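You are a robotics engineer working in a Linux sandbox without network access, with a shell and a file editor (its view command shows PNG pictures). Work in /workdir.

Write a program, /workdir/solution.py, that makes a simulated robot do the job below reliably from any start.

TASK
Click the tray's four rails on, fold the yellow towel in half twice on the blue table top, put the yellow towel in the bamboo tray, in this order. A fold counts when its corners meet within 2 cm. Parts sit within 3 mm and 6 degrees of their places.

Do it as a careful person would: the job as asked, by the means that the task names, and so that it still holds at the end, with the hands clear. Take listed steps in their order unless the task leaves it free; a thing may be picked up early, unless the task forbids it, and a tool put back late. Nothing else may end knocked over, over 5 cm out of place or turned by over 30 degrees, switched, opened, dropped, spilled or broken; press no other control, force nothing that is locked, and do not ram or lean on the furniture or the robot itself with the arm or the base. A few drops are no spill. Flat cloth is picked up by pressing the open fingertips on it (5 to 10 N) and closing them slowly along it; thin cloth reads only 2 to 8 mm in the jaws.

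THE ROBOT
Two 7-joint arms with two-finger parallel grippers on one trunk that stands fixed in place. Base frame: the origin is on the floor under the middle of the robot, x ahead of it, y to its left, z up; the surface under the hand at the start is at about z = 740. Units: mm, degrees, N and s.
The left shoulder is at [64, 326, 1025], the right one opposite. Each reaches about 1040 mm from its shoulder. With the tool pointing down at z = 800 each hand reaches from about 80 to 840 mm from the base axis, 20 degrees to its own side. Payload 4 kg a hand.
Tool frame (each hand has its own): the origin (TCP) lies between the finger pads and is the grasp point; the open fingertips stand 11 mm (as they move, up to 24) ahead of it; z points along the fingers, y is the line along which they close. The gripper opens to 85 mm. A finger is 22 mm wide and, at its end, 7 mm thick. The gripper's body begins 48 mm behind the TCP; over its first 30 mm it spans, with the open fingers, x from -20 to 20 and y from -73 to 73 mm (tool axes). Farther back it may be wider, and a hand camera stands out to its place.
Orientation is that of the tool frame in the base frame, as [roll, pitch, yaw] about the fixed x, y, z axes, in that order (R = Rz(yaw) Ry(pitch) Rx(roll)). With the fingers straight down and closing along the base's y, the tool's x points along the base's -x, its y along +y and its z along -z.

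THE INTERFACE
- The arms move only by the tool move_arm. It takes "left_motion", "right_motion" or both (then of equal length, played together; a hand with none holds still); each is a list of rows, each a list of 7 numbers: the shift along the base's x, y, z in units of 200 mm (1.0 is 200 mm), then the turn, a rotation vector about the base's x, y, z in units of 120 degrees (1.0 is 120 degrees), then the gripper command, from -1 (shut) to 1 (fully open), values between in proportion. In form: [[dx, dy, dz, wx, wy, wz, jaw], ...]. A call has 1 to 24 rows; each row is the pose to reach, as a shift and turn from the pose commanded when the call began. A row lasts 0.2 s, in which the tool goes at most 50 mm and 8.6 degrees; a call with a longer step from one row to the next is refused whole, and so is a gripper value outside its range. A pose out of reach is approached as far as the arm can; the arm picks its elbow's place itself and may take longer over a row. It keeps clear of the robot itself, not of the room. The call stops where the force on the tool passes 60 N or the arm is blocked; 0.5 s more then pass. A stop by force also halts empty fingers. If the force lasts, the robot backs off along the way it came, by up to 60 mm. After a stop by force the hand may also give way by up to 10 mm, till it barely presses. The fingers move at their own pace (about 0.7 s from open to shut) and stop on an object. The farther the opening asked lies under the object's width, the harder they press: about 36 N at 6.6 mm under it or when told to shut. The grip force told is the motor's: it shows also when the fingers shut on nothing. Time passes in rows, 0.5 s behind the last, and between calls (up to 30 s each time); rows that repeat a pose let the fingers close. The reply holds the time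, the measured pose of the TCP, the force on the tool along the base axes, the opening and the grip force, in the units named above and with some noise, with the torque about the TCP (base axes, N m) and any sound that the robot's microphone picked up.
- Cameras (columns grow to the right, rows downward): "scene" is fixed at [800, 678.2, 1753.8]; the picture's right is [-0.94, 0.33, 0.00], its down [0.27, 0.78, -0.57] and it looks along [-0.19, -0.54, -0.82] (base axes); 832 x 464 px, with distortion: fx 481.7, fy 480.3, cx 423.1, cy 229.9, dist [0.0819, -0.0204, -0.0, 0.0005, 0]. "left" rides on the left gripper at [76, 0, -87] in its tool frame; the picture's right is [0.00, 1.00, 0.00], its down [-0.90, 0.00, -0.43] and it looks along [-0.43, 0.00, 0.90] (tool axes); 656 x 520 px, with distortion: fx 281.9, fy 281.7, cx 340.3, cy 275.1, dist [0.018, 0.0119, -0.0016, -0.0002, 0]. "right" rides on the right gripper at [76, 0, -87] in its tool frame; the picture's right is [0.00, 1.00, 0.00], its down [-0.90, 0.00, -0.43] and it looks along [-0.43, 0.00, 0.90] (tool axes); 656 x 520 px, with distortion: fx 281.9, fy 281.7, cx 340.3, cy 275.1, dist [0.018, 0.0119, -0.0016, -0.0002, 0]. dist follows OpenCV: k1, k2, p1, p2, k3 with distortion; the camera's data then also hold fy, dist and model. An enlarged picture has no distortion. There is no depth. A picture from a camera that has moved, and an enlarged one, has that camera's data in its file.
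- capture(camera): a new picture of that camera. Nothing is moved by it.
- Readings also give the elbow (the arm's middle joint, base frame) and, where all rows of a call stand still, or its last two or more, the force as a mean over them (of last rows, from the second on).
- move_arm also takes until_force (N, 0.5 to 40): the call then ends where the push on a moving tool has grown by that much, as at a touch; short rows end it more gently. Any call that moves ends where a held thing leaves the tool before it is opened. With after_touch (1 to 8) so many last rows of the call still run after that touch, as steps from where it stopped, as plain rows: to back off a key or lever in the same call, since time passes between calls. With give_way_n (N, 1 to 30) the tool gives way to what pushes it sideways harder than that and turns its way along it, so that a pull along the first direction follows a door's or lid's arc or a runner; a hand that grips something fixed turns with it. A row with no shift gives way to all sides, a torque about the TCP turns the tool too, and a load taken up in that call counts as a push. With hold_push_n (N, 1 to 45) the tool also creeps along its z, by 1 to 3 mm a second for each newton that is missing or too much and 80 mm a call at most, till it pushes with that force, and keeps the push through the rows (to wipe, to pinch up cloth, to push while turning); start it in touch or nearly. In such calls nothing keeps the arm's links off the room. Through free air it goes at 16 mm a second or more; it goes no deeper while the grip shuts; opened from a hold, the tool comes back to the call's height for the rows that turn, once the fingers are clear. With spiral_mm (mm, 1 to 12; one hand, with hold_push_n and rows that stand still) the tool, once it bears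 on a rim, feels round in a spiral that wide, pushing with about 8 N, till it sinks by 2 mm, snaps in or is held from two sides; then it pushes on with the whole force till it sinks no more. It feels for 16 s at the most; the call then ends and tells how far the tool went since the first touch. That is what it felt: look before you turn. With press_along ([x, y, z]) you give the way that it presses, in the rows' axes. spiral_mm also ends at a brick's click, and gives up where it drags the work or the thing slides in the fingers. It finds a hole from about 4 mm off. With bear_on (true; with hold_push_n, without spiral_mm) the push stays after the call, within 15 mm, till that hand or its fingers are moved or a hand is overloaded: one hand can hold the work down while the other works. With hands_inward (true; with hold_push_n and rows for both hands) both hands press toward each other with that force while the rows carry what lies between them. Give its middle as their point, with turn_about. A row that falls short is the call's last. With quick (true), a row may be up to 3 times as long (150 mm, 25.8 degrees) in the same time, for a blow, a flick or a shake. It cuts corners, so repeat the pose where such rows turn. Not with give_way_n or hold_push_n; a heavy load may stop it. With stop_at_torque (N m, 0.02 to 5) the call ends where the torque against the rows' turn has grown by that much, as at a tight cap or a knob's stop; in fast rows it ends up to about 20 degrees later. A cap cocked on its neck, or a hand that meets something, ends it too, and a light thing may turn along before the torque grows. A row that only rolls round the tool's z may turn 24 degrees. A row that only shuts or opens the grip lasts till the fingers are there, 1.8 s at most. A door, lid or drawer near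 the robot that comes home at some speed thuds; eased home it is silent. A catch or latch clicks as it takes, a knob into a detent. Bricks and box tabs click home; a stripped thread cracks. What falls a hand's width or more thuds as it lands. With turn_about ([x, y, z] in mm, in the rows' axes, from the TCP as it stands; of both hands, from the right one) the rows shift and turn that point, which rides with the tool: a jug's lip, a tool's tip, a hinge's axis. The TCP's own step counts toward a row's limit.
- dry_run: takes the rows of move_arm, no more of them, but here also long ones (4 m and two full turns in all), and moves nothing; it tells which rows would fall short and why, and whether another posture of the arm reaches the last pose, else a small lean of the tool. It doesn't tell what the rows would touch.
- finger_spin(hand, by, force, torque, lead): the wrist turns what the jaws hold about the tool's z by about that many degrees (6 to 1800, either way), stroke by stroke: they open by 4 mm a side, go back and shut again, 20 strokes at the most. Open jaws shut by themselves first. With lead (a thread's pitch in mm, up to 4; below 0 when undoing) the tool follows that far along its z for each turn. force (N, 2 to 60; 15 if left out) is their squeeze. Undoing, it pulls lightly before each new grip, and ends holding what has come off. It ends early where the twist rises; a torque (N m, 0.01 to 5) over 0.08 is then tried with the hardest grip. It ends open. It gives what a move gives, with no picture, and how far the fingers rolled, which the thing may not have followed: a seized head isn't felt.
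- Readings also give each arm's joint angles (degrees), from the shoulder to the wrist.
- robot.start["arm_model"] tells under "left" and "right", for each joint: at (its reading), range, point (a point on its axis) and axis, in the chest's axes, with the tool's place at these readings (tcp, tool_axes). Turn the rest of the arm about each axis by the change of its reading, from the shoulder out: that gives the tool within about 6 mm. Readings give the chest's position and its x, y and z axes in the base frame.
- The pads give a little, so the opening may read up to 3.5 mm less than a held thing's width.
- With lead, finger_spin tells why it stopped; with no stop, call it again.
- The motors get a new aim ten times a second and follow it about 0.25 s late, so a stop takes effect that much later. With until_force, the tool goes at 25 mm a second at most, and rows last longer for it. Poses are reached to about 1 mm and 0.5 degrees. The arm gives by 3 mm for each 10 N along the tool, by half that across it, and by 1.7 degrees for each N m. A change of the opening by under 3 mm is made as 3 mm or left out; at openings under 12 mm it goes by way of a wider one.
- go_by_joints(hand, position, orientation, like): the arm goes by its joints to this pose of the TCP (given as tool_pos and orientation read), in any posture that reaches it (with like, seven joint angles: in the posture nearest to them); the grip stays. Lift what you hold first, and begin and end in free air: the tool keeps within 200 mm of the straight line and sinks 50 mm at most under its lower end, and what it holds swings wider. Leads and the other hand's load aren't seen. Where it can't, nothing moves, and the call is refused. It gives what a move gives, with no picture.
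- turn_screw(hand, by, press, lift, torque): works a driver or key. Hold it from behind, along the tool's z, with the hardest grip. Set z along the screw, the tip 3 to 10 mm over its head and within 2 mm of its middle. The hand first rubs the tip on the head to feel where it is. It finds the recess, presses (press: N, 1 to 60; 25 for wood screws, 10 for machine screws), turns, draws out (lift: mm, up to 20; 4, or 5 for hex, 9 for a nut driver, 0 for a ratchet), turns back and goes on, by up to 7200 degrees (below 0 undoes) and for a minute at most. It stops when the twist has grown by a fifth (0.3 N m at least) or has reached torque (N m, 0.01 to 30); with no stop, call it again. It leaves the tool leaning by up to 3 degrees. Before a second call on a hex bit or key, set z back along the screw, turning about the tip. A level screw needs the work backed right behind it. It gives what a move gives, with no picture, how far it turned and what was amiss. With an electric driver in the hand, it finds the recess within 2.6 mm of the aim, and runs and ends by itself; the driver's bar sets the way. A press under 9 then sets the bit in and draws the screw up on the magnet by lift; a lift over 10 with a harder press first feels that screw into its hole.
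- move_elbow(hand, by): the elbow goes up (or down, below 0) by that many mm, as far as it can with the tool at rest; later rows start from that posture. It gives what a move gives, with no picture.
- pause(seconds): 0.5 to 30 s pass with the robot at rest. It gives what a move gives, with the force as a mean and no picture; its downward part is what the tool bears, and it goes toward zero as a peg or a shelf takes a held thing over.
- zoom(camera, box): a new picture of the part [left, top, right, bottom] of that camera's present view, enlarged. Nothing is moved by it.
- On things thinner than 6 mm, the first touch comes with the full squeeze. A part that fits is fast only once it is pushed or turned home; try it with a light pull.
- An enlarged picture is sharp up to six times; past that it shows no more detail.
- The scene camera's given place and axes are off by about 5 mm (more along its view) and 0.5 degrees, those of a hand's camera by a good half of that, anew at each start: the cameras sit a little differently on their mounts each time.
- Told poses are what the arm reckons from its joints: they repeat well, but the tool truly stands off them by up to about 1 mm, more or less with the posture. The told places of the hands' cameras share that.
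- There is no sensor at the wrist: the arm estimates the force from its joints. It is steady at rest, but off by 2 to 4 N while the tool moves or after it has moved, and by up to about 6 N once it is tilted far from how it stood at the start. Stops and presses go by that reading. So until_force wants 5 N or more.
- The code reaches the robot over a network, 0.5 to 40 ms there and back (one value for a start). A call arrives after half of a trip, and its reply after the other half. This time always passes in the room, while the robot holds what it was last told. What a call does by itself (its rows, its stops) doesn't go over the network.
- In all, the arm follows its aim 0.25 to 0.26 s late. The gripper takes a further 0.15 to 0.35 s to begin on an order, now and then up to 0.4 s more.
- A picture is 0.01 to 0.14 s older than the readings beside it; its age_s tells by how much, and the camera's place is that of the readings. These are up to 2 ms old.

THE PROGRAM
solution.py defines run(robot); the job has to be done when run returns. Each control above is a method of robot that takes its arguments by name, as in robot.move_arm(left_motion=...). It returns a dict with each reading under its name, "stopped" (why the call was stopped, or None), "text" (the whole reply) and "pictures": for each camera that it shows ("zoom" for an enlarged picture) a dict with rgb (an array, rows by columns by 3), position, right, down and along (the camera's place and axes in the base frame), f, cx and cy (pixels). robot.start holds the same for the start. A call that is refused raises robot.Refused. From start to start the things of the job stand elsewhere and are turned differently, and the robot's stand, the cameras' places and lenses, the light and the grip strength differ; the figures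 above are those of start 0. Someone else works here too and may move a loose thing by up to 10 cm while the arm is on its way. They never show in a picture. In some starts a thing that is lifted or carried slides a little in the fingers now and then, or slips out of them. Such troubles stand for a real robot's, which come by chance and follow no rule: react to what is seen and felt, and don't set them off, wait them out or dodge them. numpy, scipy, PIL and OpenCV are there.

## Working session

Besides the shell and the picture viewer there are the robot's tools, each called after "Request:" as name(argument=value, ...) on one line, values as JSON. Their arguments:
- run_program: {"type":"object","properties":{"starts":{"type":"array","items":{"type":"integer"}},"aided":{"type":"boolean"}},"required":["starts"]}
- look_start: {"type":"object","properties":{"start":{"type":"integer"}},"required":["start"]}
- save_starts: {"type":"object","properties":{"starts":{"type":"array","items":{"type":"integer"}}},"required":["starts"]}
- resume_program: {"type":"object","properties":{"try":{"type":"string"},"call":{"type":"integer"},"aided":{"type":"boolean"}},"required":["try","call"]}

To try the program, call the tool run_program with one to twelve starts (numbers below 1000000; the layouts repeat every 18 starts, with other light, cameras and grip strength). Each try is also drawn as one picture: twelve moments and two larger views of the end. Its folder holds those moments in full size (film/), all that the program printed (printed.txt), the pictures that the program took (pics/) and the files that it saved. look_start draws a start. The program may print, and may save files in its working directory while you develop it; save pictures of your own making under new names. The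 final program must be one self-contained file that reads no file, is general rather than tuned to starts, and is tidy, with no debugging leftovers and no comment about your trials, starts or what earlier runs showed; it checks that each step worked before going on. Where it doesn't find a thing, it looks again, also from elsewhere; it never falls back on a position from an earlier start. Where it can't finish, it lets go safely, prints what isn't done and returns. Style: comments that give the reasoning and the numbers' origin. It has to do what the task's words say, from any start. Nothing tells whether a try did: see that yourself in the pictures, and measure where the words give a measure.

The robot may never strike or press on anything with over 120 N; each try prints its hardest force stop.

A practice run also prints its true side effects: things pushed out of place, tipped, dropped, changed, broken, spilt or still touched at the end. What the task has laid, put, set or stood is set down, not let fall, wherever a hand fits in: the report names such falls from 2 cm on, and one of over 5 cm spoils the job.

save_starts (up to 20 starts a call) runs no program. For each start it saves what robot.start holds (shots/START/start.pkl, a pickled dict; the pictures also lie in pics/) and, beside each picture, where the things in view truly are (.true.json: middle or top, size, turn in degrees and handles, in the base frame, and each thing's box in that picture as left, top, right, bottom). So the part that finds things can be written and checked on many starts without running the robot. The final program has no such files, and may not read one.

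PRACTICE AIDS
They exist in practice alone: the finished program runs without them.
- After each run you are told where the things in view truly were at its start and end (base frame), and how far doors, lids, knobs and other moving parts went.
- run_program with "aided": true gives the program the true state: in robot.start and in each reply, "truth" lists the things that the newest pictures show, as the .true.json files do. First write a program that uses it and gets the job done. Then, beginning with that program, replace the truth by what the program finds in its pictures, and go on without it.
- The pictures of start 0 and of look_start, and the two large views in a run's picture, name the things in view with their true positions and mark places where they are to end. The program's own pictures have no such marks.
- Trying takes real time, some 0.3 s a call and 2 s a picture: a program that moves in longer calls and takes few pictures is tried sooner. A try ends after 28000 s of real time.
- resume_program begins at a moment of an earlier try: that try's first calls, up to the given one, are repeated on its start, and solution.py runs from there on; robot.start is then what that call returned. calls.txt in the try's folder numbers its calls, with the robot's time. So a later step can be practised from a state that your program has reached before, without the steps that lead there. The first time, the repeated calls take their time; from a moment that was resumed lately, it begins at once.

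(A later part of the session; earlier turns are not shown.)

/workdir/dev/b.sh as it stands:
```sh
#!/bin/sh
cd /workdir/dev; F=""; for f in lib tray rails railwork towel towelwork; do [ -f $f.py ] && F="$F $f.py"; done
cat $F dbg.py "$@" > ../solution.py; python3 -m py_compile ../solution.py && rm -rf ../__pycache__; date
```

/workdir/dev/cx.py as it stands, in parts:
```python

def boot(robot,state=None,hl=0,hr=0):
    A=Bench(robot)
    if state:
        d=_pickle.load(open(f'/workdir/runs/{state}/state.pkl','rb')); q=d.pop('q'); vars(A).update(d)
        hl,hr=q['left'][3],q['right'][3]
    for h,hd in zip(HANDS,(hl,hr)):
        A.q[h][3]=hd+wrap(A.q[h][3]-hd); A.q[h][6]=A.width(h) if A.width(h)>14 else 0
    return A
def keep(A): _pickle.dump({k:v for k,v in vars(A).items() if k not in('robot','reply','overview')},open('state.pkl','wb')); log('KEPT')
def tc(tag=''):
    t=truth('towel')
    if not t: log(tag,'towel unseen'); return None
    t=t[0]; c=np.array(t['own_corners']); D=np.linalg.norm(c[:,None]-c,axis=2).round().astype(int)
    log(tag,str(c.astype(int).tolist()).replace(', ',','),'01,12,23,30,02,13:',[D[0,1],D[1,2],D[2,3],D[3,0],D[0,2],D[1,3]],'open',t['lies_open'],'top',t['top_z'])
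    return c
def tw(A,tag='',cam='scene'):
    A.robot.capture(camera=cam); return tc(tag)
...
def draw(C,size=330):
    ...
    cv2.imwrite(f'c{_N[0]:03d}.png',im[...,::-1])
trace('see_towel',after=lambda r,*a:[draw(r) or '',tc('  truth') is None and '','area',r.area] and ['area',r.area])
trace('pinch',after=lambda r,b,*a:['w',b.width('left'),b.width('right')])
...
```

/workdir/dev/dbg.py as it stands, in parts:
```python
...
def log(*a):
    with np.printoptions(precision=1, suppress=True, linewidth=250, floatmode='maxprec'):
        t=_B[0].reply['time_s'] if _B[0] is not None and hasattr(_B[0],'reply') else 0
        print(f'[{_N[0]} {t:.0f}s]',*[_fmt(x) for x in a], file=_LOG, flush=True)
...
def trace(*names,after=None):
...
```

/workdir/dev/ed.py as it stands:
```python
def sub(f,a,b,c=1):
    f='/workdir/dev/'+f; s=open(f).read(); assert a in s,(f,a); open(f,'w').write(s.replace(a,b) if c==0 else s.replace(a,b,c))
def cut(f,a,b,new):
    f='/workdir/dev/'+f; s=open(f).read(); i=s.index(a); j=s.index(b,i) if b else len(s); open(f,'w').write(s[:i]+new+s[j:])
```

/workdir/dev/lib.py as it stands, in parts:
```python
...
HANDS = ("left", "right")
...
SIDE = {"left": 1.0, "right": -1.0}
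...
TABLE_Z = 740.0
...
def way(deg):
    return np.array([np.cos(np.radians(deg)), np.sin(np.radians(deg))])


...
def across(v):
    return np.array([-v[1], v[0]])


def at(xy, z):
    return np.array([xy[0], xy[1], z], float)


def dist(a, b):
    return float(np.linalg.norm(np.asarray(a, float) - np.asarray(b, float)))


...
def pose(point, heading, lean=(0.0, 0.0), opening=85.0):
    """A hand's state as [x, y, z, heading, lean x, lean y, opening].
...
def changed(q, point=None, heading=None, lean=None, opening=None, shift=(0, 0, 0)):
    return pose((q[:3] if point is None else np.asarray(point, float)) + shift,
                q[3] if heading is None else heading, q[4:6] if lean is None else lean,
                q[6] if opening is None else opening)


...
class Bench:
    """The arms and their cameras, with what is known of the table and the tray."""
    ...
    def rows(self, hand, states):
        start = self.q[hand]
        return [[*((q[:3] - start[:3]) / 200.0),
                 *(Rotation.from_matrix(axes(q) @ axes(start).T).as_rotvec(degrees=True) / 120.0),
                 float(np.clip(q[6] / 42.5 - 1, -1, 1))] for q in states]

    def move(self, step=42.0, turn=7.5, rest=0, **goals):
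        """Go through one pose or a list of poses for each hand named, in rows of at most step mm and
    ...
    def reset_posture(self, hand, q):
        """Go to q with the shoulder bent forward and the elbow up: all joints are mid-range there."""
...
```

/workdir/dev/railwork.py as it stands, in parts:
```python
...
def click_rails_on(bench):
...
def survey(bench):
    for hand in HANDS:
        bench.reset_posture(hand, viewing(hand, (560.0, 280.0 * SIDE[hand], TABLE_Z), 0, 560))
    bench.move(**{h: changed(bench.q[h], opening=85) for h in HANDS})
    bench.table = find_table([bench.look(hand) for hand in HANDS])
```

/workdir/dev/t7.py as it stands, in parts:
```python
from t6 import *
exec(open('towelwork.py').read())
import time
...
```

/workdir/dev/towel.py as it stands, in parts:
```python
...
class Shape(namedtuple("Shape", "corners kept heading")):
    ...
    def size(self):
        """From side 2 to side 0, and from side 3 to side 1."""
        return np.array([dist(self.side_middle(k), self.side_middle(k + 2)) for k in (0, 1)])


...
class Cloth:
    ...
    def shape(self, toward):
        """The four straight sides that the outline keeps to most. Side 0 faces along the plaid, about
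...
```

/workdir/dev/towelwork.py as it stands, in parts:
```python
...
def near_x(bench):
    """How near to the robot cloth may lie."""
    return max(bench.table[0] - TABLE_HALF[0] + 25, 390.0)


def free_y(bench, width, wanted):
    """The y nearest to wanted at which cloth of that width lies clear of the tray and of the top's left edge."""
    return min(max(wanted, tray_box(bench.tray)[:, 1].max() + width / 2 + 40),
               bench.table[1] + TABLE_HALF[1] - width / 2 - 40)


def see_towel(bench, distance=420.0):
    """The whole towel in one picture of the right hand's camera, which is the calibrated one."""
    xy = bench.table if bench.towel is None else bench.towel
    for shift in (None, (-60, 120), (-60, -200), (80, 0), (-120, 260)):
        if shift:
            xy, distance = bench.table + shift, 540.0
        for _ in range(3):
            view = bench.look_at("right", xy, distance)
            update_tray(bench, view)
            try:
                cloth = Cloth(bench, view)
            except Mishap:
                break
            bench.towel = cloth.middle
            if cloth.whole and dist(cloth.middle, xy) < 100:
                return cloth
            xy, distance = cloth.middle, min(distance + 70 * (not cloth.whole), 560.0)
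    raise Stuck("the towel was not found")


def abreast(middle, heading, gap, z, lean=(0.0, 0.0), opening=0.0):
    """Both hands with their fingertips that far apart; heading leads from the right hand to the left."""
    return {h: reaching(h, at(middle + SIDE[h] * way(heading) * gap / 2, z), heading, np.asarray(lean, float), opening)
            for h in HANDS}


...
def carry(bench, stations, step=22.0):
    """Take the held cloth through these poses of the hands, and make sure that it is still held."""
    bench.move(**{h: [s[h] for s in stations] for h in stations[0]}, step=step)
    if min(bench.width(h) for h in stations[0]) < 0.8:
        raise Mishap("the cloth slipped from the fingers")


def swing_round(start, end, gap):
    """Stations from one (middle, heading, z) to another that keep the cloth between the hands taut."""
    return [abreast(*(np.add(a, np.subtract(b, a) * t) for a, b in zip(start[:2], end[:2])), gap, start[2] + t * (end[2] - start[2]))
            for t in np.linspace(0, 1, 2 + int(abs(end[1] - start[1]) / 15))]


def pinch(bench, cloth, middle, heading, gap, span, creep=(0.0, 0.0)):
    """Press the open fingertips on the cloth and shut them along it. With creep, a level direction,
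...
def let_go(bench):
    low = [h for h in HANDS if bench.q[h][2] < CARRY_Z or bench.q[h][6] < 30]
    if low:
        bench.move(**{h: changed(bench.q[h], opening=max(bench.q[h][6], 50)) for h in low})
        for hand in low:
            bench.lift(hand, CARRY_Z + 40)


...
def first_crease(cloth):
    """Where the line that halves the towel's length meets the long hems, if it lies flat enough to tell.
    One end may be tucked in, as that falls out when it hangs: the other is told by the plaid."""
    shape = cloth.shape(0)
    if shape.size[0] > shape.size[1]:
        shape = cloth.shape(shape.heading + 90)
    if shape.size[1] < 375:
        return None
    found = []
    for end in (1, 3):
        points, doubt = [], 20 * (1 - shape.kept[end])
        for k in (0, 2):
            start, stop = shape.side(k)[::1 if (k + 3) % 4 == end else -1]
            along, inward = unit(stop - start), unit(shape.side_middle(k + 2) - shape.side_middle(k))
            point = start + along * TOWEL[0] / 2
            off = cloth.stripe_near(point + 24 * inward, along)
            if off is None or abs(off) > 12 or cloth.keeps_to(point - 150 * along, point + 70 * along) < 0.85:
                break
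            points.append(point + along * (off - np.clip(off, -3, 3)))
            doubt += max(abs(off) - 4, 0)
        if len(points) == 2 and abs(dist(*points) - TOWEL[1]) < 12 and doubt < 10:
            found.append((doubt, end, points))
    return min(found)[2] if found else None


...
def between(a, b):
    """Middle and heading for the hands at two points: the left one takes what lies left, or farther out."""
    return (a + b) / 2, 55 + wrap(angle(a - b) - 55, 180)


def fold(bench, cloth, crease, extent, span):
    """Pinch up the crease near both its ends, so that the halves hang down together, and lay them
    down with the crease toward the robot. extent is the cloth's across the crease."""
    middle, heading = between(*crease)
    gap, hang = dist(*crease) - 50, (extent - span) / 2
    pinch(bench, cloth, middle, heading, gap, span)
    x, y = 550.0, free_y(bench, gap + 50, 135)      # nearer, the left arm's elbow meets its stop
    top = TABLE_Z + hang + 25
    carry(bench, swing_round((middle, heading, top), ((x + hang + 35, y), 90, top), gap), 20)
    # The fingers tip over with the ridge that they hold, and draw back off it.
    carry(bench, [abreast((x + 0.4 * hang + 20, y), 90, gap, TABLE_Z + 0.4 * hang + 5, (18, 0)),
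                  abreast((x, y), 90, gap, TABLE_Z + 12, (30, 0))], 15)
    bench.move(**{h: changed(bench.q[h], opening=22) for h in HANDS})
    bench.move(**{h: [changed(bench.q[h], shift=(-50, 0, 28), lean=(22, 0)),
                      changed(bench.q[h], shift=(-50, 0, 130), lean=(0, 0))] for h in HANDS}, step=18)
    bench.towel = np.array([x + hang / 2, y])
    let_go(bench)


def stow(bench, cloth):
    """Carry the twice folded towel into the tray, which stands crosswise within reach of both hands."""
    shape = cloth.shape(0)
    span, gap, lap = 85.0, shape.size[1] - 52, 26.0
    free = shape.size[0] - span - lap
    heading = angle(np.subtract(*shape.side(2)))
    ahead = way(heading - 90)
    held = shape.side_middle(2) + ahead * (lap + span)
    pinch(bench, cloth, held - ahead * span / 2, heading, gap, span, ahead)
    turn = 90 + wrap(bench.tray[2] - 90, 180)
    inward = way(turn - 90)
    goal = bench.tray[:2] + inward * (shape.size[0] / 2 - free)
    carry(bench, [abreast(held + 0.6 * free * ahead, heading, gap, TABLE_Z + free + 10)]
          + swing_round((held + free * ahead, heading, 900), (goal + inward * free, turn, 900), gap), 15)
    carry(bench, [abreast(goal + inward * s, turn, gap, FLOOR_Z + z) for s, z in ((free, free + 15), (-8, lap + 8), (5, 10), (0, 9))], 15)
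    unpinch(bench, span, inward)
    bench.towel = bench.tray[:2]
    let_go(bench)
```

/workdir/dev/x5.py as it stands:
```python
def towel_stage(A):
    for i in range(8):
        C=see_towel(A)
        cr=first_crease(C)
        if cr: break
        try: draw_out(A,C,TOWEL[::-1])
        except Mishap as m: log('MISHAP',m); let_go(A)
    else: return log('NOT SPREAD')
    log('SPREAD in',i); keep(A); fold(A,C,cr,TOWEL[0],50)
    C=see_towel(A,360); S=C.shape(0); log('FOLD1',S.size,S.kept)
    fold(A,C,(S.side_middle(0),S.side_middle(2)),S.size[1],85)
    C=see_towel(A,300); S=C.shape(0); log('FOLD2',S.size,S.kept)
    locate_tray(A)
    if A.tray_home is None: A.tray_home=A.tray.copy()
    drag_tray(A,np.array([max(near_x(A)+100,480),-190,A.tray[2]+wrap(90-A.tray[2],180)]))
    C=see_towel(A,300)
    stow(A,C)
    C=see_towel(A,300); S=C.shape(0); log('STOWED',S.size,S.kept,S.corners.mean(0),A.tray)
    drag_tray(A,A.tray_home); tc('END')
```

View /workdir/pics/m.png

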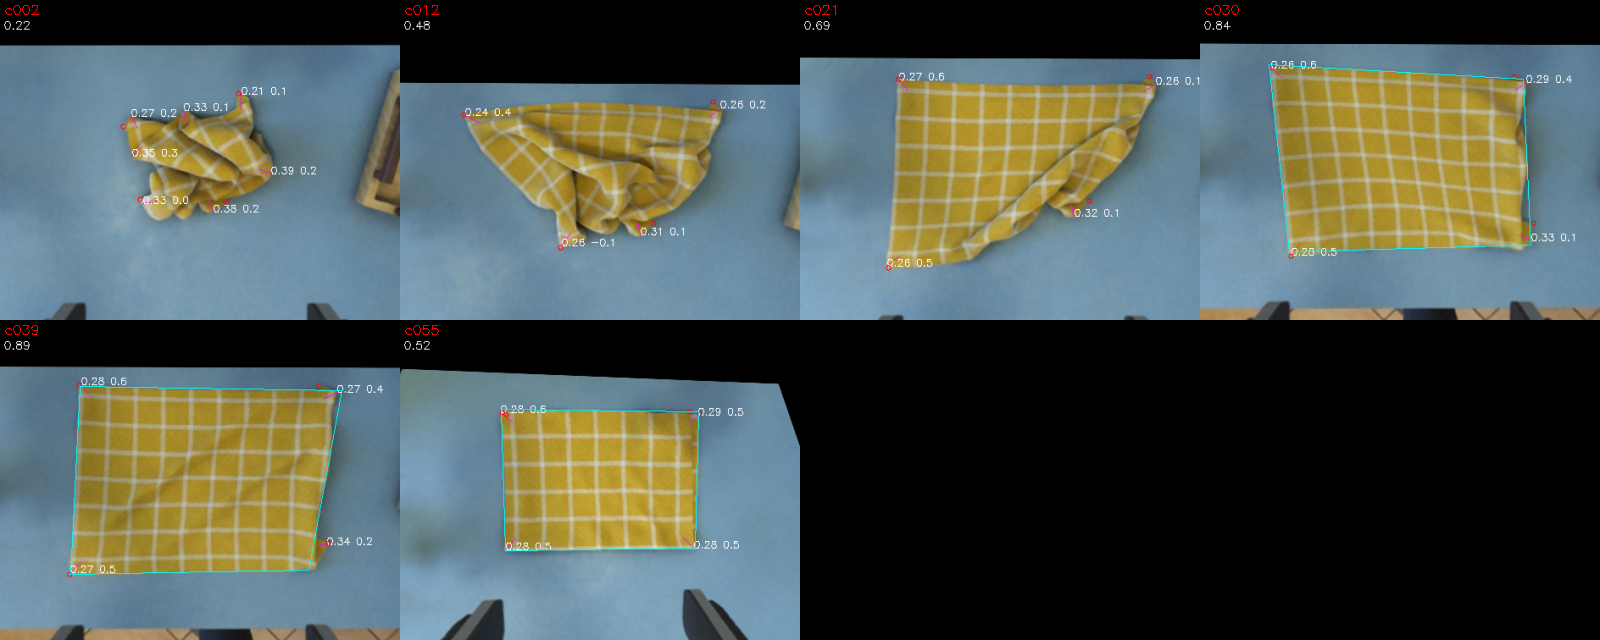

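```bash
cd /workdir/dev; python3 - <<'E'
exec(open('ed.py').read())
cut('towelwork.py','def fold(','def stow','''def fold(bench, cloth, crease, extent, span, place, direction):
    """Pinch up the crease near both its ends, so that the halves hang down together, and lay them down
    about that place, their free ends pointing in that direction. extent is the cloth's across the crease."""
    middle, heading = between(*crease)
    gap, hang, ahead = dist(*crease) - 50, (extent - span) / 2, way(direction)
    pinch(bench, cloth, middle, heading, gap, span)
    room = np.abs(ahead) * extent / 4 + np.abs(across(ahead)) * dist(*crease) / 2
    bench.towel = np.array([max(place[0], near_x(bench) + room[0] - 10), free_y(bench, 2 * room[1], place[1])])
    end = bench.towel + ahead * (extent / 4 - hang + 10)
    top = TABLE_Z + hang + 25
    carry(bench, swing_round((middle, heading, top), (end + ahead * (hang + 35), direction + 90, top), gap), 20)
    # The fingers tip over with the ridge that they hold, and draw back off it.
    carry(bench, [abreast(end + ahead * s, direction + 90, gap, TABLE_Z + z, ahead * lean)
                  for s, z, lean in ((0.4 * hang + 20, 0.4 * hang + 5, 18), (0, 12, 32))], 15)
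    bench.move(**{h: changed(bench.q[h], opening=22) for h in HANDS})
    bench.move(**{h: [changed(bench.q[h], shift=at(-50 * ahead, z), lean=ahead * lean) for z, lean in ((28, 25), (130, 0))]
                  for h in HANDS}, step=18)
    let_go(bench)


''')
sub('x5.py',"TOWEL[0],50)","TOWEL[0],50,(590,80),-40)")
sub('x5.py',"S=C.shape(0); log('FOLD1'","S=C.shape(-40); log('FOLD1'")
sub('x5.py',"S.size[1],85)","S.size[1],85,(610,150),-20)")
sub('x5.py',"S=C.shape(0); log('FOLD2'","S=C.shape(-20); log('FOLD2'")
sub('towelwork.py',"    shape = cloth.shape(0)\n    span","    shape = cloth.shape(-20)\n    span")
E
cat > x6.py <<'E'
import re
def dry(A,tag,stations):
    for h in HANDS: A.reset_posture(h,pose((520.,300*SIDE[h],1000.),0))
    r=A.robot.dry_run(**{h+'_motion':A.rows(h,[s[h] for s in stations]) for h in HANDS})
    log(tag,r['text'][:420].replace('\n',' | '))
def run(robot):
    A=Bench(robot); survey(A)
    def seq(middle,heading,length,extent,span,C,direction):
        gap,hang,ahead=length-50,(extent-span)/2,way(direction); C=np.array(C,float); middle=np.array(middle,float)
        end=C+ahead*(extent/4-hang+10); top=TABLE_Z+hang+25
        p=abreast(middle,heading,gap,TABLE_Z+12,opening=span)
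        S=[{h:changed(p[h],shift=(0,0,110)) for h in HANDS},p,abreast(middle,heading,gap,TABLE_Z)]
        S+=swing_round((middle,heading,top),(end+ahead*(hang+35),direction+90,top),gap)
        S+=[abreast(end+ahead*s,direction+90,gap,TABLE_Z+z,ahead*l) for s,z,l in((.4*hang+20,.4*hang+5,18),(0,12,32))]
        S+=[{h:changed(S[-1][h],shift=at(-50*ahead,z),lean=ahead*l) for h in HANDS} for z,l in((28,25),(130,0))]
        return S
    for x,y,hd,C in((546,40,-6,(590,80)),(546,130,-6,(590,90)),(546,170,-6,(590,126)),(546,210,-6,(590,170)),(546,210,5,(590,170)),(588,150,-6,(612,112)),(588,80,-6,(612,112))):
        dry(A,f'F1 {x} {y} {hd}',seq((x,y),hd,313,450,50,C,-40))
    for x,y in((590,80),(590,170),(612,112)):
        dry(A,f'F2 {x} {y}',seq((x,y),140,228,316,85,(610,150),-20))
E
./b.sh cx.py x6.py
```

```text
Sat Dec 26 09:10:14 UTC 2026
```

Request:
run_program(starts=[0], aided=true)

```text
start 0: the program ran to its end; ended at 35 s after 35 calls; force stops 0; side effects: none; picture: runs/043_start0/film.png
truly, at the start (base frame, mm): bamboo tray middle [610.0, -247.0, 758.0], turned 133.0 degrees; long tray rail middle [459.0, 405.0, 747.0], turned 127.0 degrees; long tray rail middle [460.0, 184.0, 747.0], turned -9.0 degrees; short tray rail middle [704.0, 421.0, 747.0], turned 152.0 degrees; short tray rail middle [584.0, 247.0, 747.0], turned -49.0 degrees; yellow towel middle [619.0, 59.0, 760.0], its own corners [[558.0, 159.0, 741.0], [555.0, 16.0, 741.0], [733.0, -3.0, 741.0], [679.0, 187.0, 741.0]], 22% lying open; blue table top top [670.0, 35.0, 740.0], turned 90.0 degrees; bamboo tray top [610.0, -247.0, 748.0], turned -47.0 degrees; cutlery divider middle [475.0, 610.0, 795.0], turned -90.0 degrees; cutlery divider middle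 [511.0, 610.0, 795.0], turned -90.0 degrees; divider packing middle [493.0, 610.0, 752.0], turned -90.0 degrees; drain bung middle [413.0, 610.0, 751.0], turned -90.0 degrees
truly, at the end (base frame, mm): bamboo tray middle [610.0, -247.0, 758.0], turned 133.0 degrees; long tray rail middle [459.0, 405.0, 747.0], turned 127.0 degrees; long tray rail middle [460.0, 184.0, 747.0], turned -9.0 degrees; short tray rail middle [704.0, 421.0, 747.0], turned 152.0 degrees; short tray rail middle [584.0, 247.0, 747.0], turned -49.0 degrees; yellow towel middle [619.0, 59.0, 760.0], its own corners [[558.0, 159.0, 741.0], [555.0, 16.0, 741.0], [733.0, -3.0, 741.0], [679.0, 187.0, 741.0]], 22% lying open; blue table top top [670.0, 35.0, 740.0], turned 90.0 degrees; bamboo tray top [610.0, -247.0, 748.0], turned -47.0 degrees; cutlery divider middle [511.0, 610.0, 795.0], turned -90.0 degrees; cutlery divider middle [475.0, 610.0, 795.0], turned -90.0 degrees; cutlery holder middle [608.0, 610.0, 784.0], turned -90.0 degrees; divider packing middle [493.0, 610.0, 752.0], turned -90.0 degrees; drain bung middle [413.0, 610.0, 751.0], turned -90.0 degrees; glass prong middle [541.0, 695.0, 801.0], turned -90.0 degrees; glass prong middle [497.0, 695.0, 801.0], turned -90.0 degrees; glass prong middle [585.0, 695.0, 801.0], turned -90.0 degrees
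```

```bash
cd /workdir; grep -v reset runs/043_start0/log.txt
```

```text
[8 21s] F1 546 40 -6 every row is in reach
[11 23s] F1 546 130 -6 every row is in reach
[14 24s] F1 546 170 -6 every row is in reach
[17 26s] F1 546 210 -6 every row is in reach
[20 27s] F1 546 210 5 every row is in reach
[23 29s] F1 588 150 -6 every row is in reach
[26 30s] F1 588 80 -6 every row is in reach
[29 32s] F2 590 80 every row is in reach
[32 33s] F2 590 170 every row is in reach
[35 35s] F2 612 112 every row is in reach
```

```bash
cd /workdir/dev; cat > m3.py <<'E'
_carry=carry
def carry(b,st,step=22.):
    _carry(b,st,step)
    if b.q['left'][2]>860: tw(b,'  hang')
def run(robot):
    A = Bench(robot)
    try:
        survey(A)
        click_rails_on(A)
        log('RAILS DONE'); keep(A)
        towel_stage(A)
    except Exception as e:
        log('FAILED',_tb.format_exc()[-400:])
E
python3 - <<'E'
exec(open('ed.py').read())
sub('cx.py',"def keep(A): _pickle.dump({k:v for k,v in vars(A).items() if k not in('robot','reply','overview')},open('state.pkl','wb')); log('KEPT')","def keep(A):\n    for f in('state.pkl',f'state{_N[0]}.pkl'): _pickle.dump({k:v for k,v in vars(A).items() if k not in('robot','reply','overview')},open(f,'wb'))")
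sub('cx.py',"def boot(robot,state=None,hl=0,hr=0):","def boot(robot,state=None,n='',hl=0,hr=0):")
sub('cx.py',"{state}/state.pkl","{state}/state{n}.pkl")
sub('cx.py',"log(tag,str(c.astype(int).tolist()).replace(', ',','),'01,12,23,30,02,13:',[D[0,1],D[1,2],D[2,3],D[3,0],D[0,2],D[1,3]],'open',t['lies_open'],'top',t['top_z'])","log(tag,str(c.astype(int).tolist()).replace(', ',','),[D[0,1],D[1,2],D[2,3],D[3,0],D[0,2],D[1,3]],t['lies_open'],int(t['top_z']))")
sub('cx.py',"trace('see_towel',after=lambda r,*a:[draw(r) or '',tc('  truth') is None and '','area',r.area] and ['area',r.area])","""_see=see_towel
def see_towel(A,*a):
    C=_see(A,*a); draw(C); keep(A); tc(f'see {C.area:.2f}'); return C""")
sub('towelwork.py',"    xy = bench.table if bench.towel is None else bench.towel\n","    xy = bench.table - [50, 0] if bench.towel is None else bench.towel\n")
E
./b.sh cx.py x5.py m3.py
```

```text
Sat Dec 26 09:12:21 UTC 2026
```

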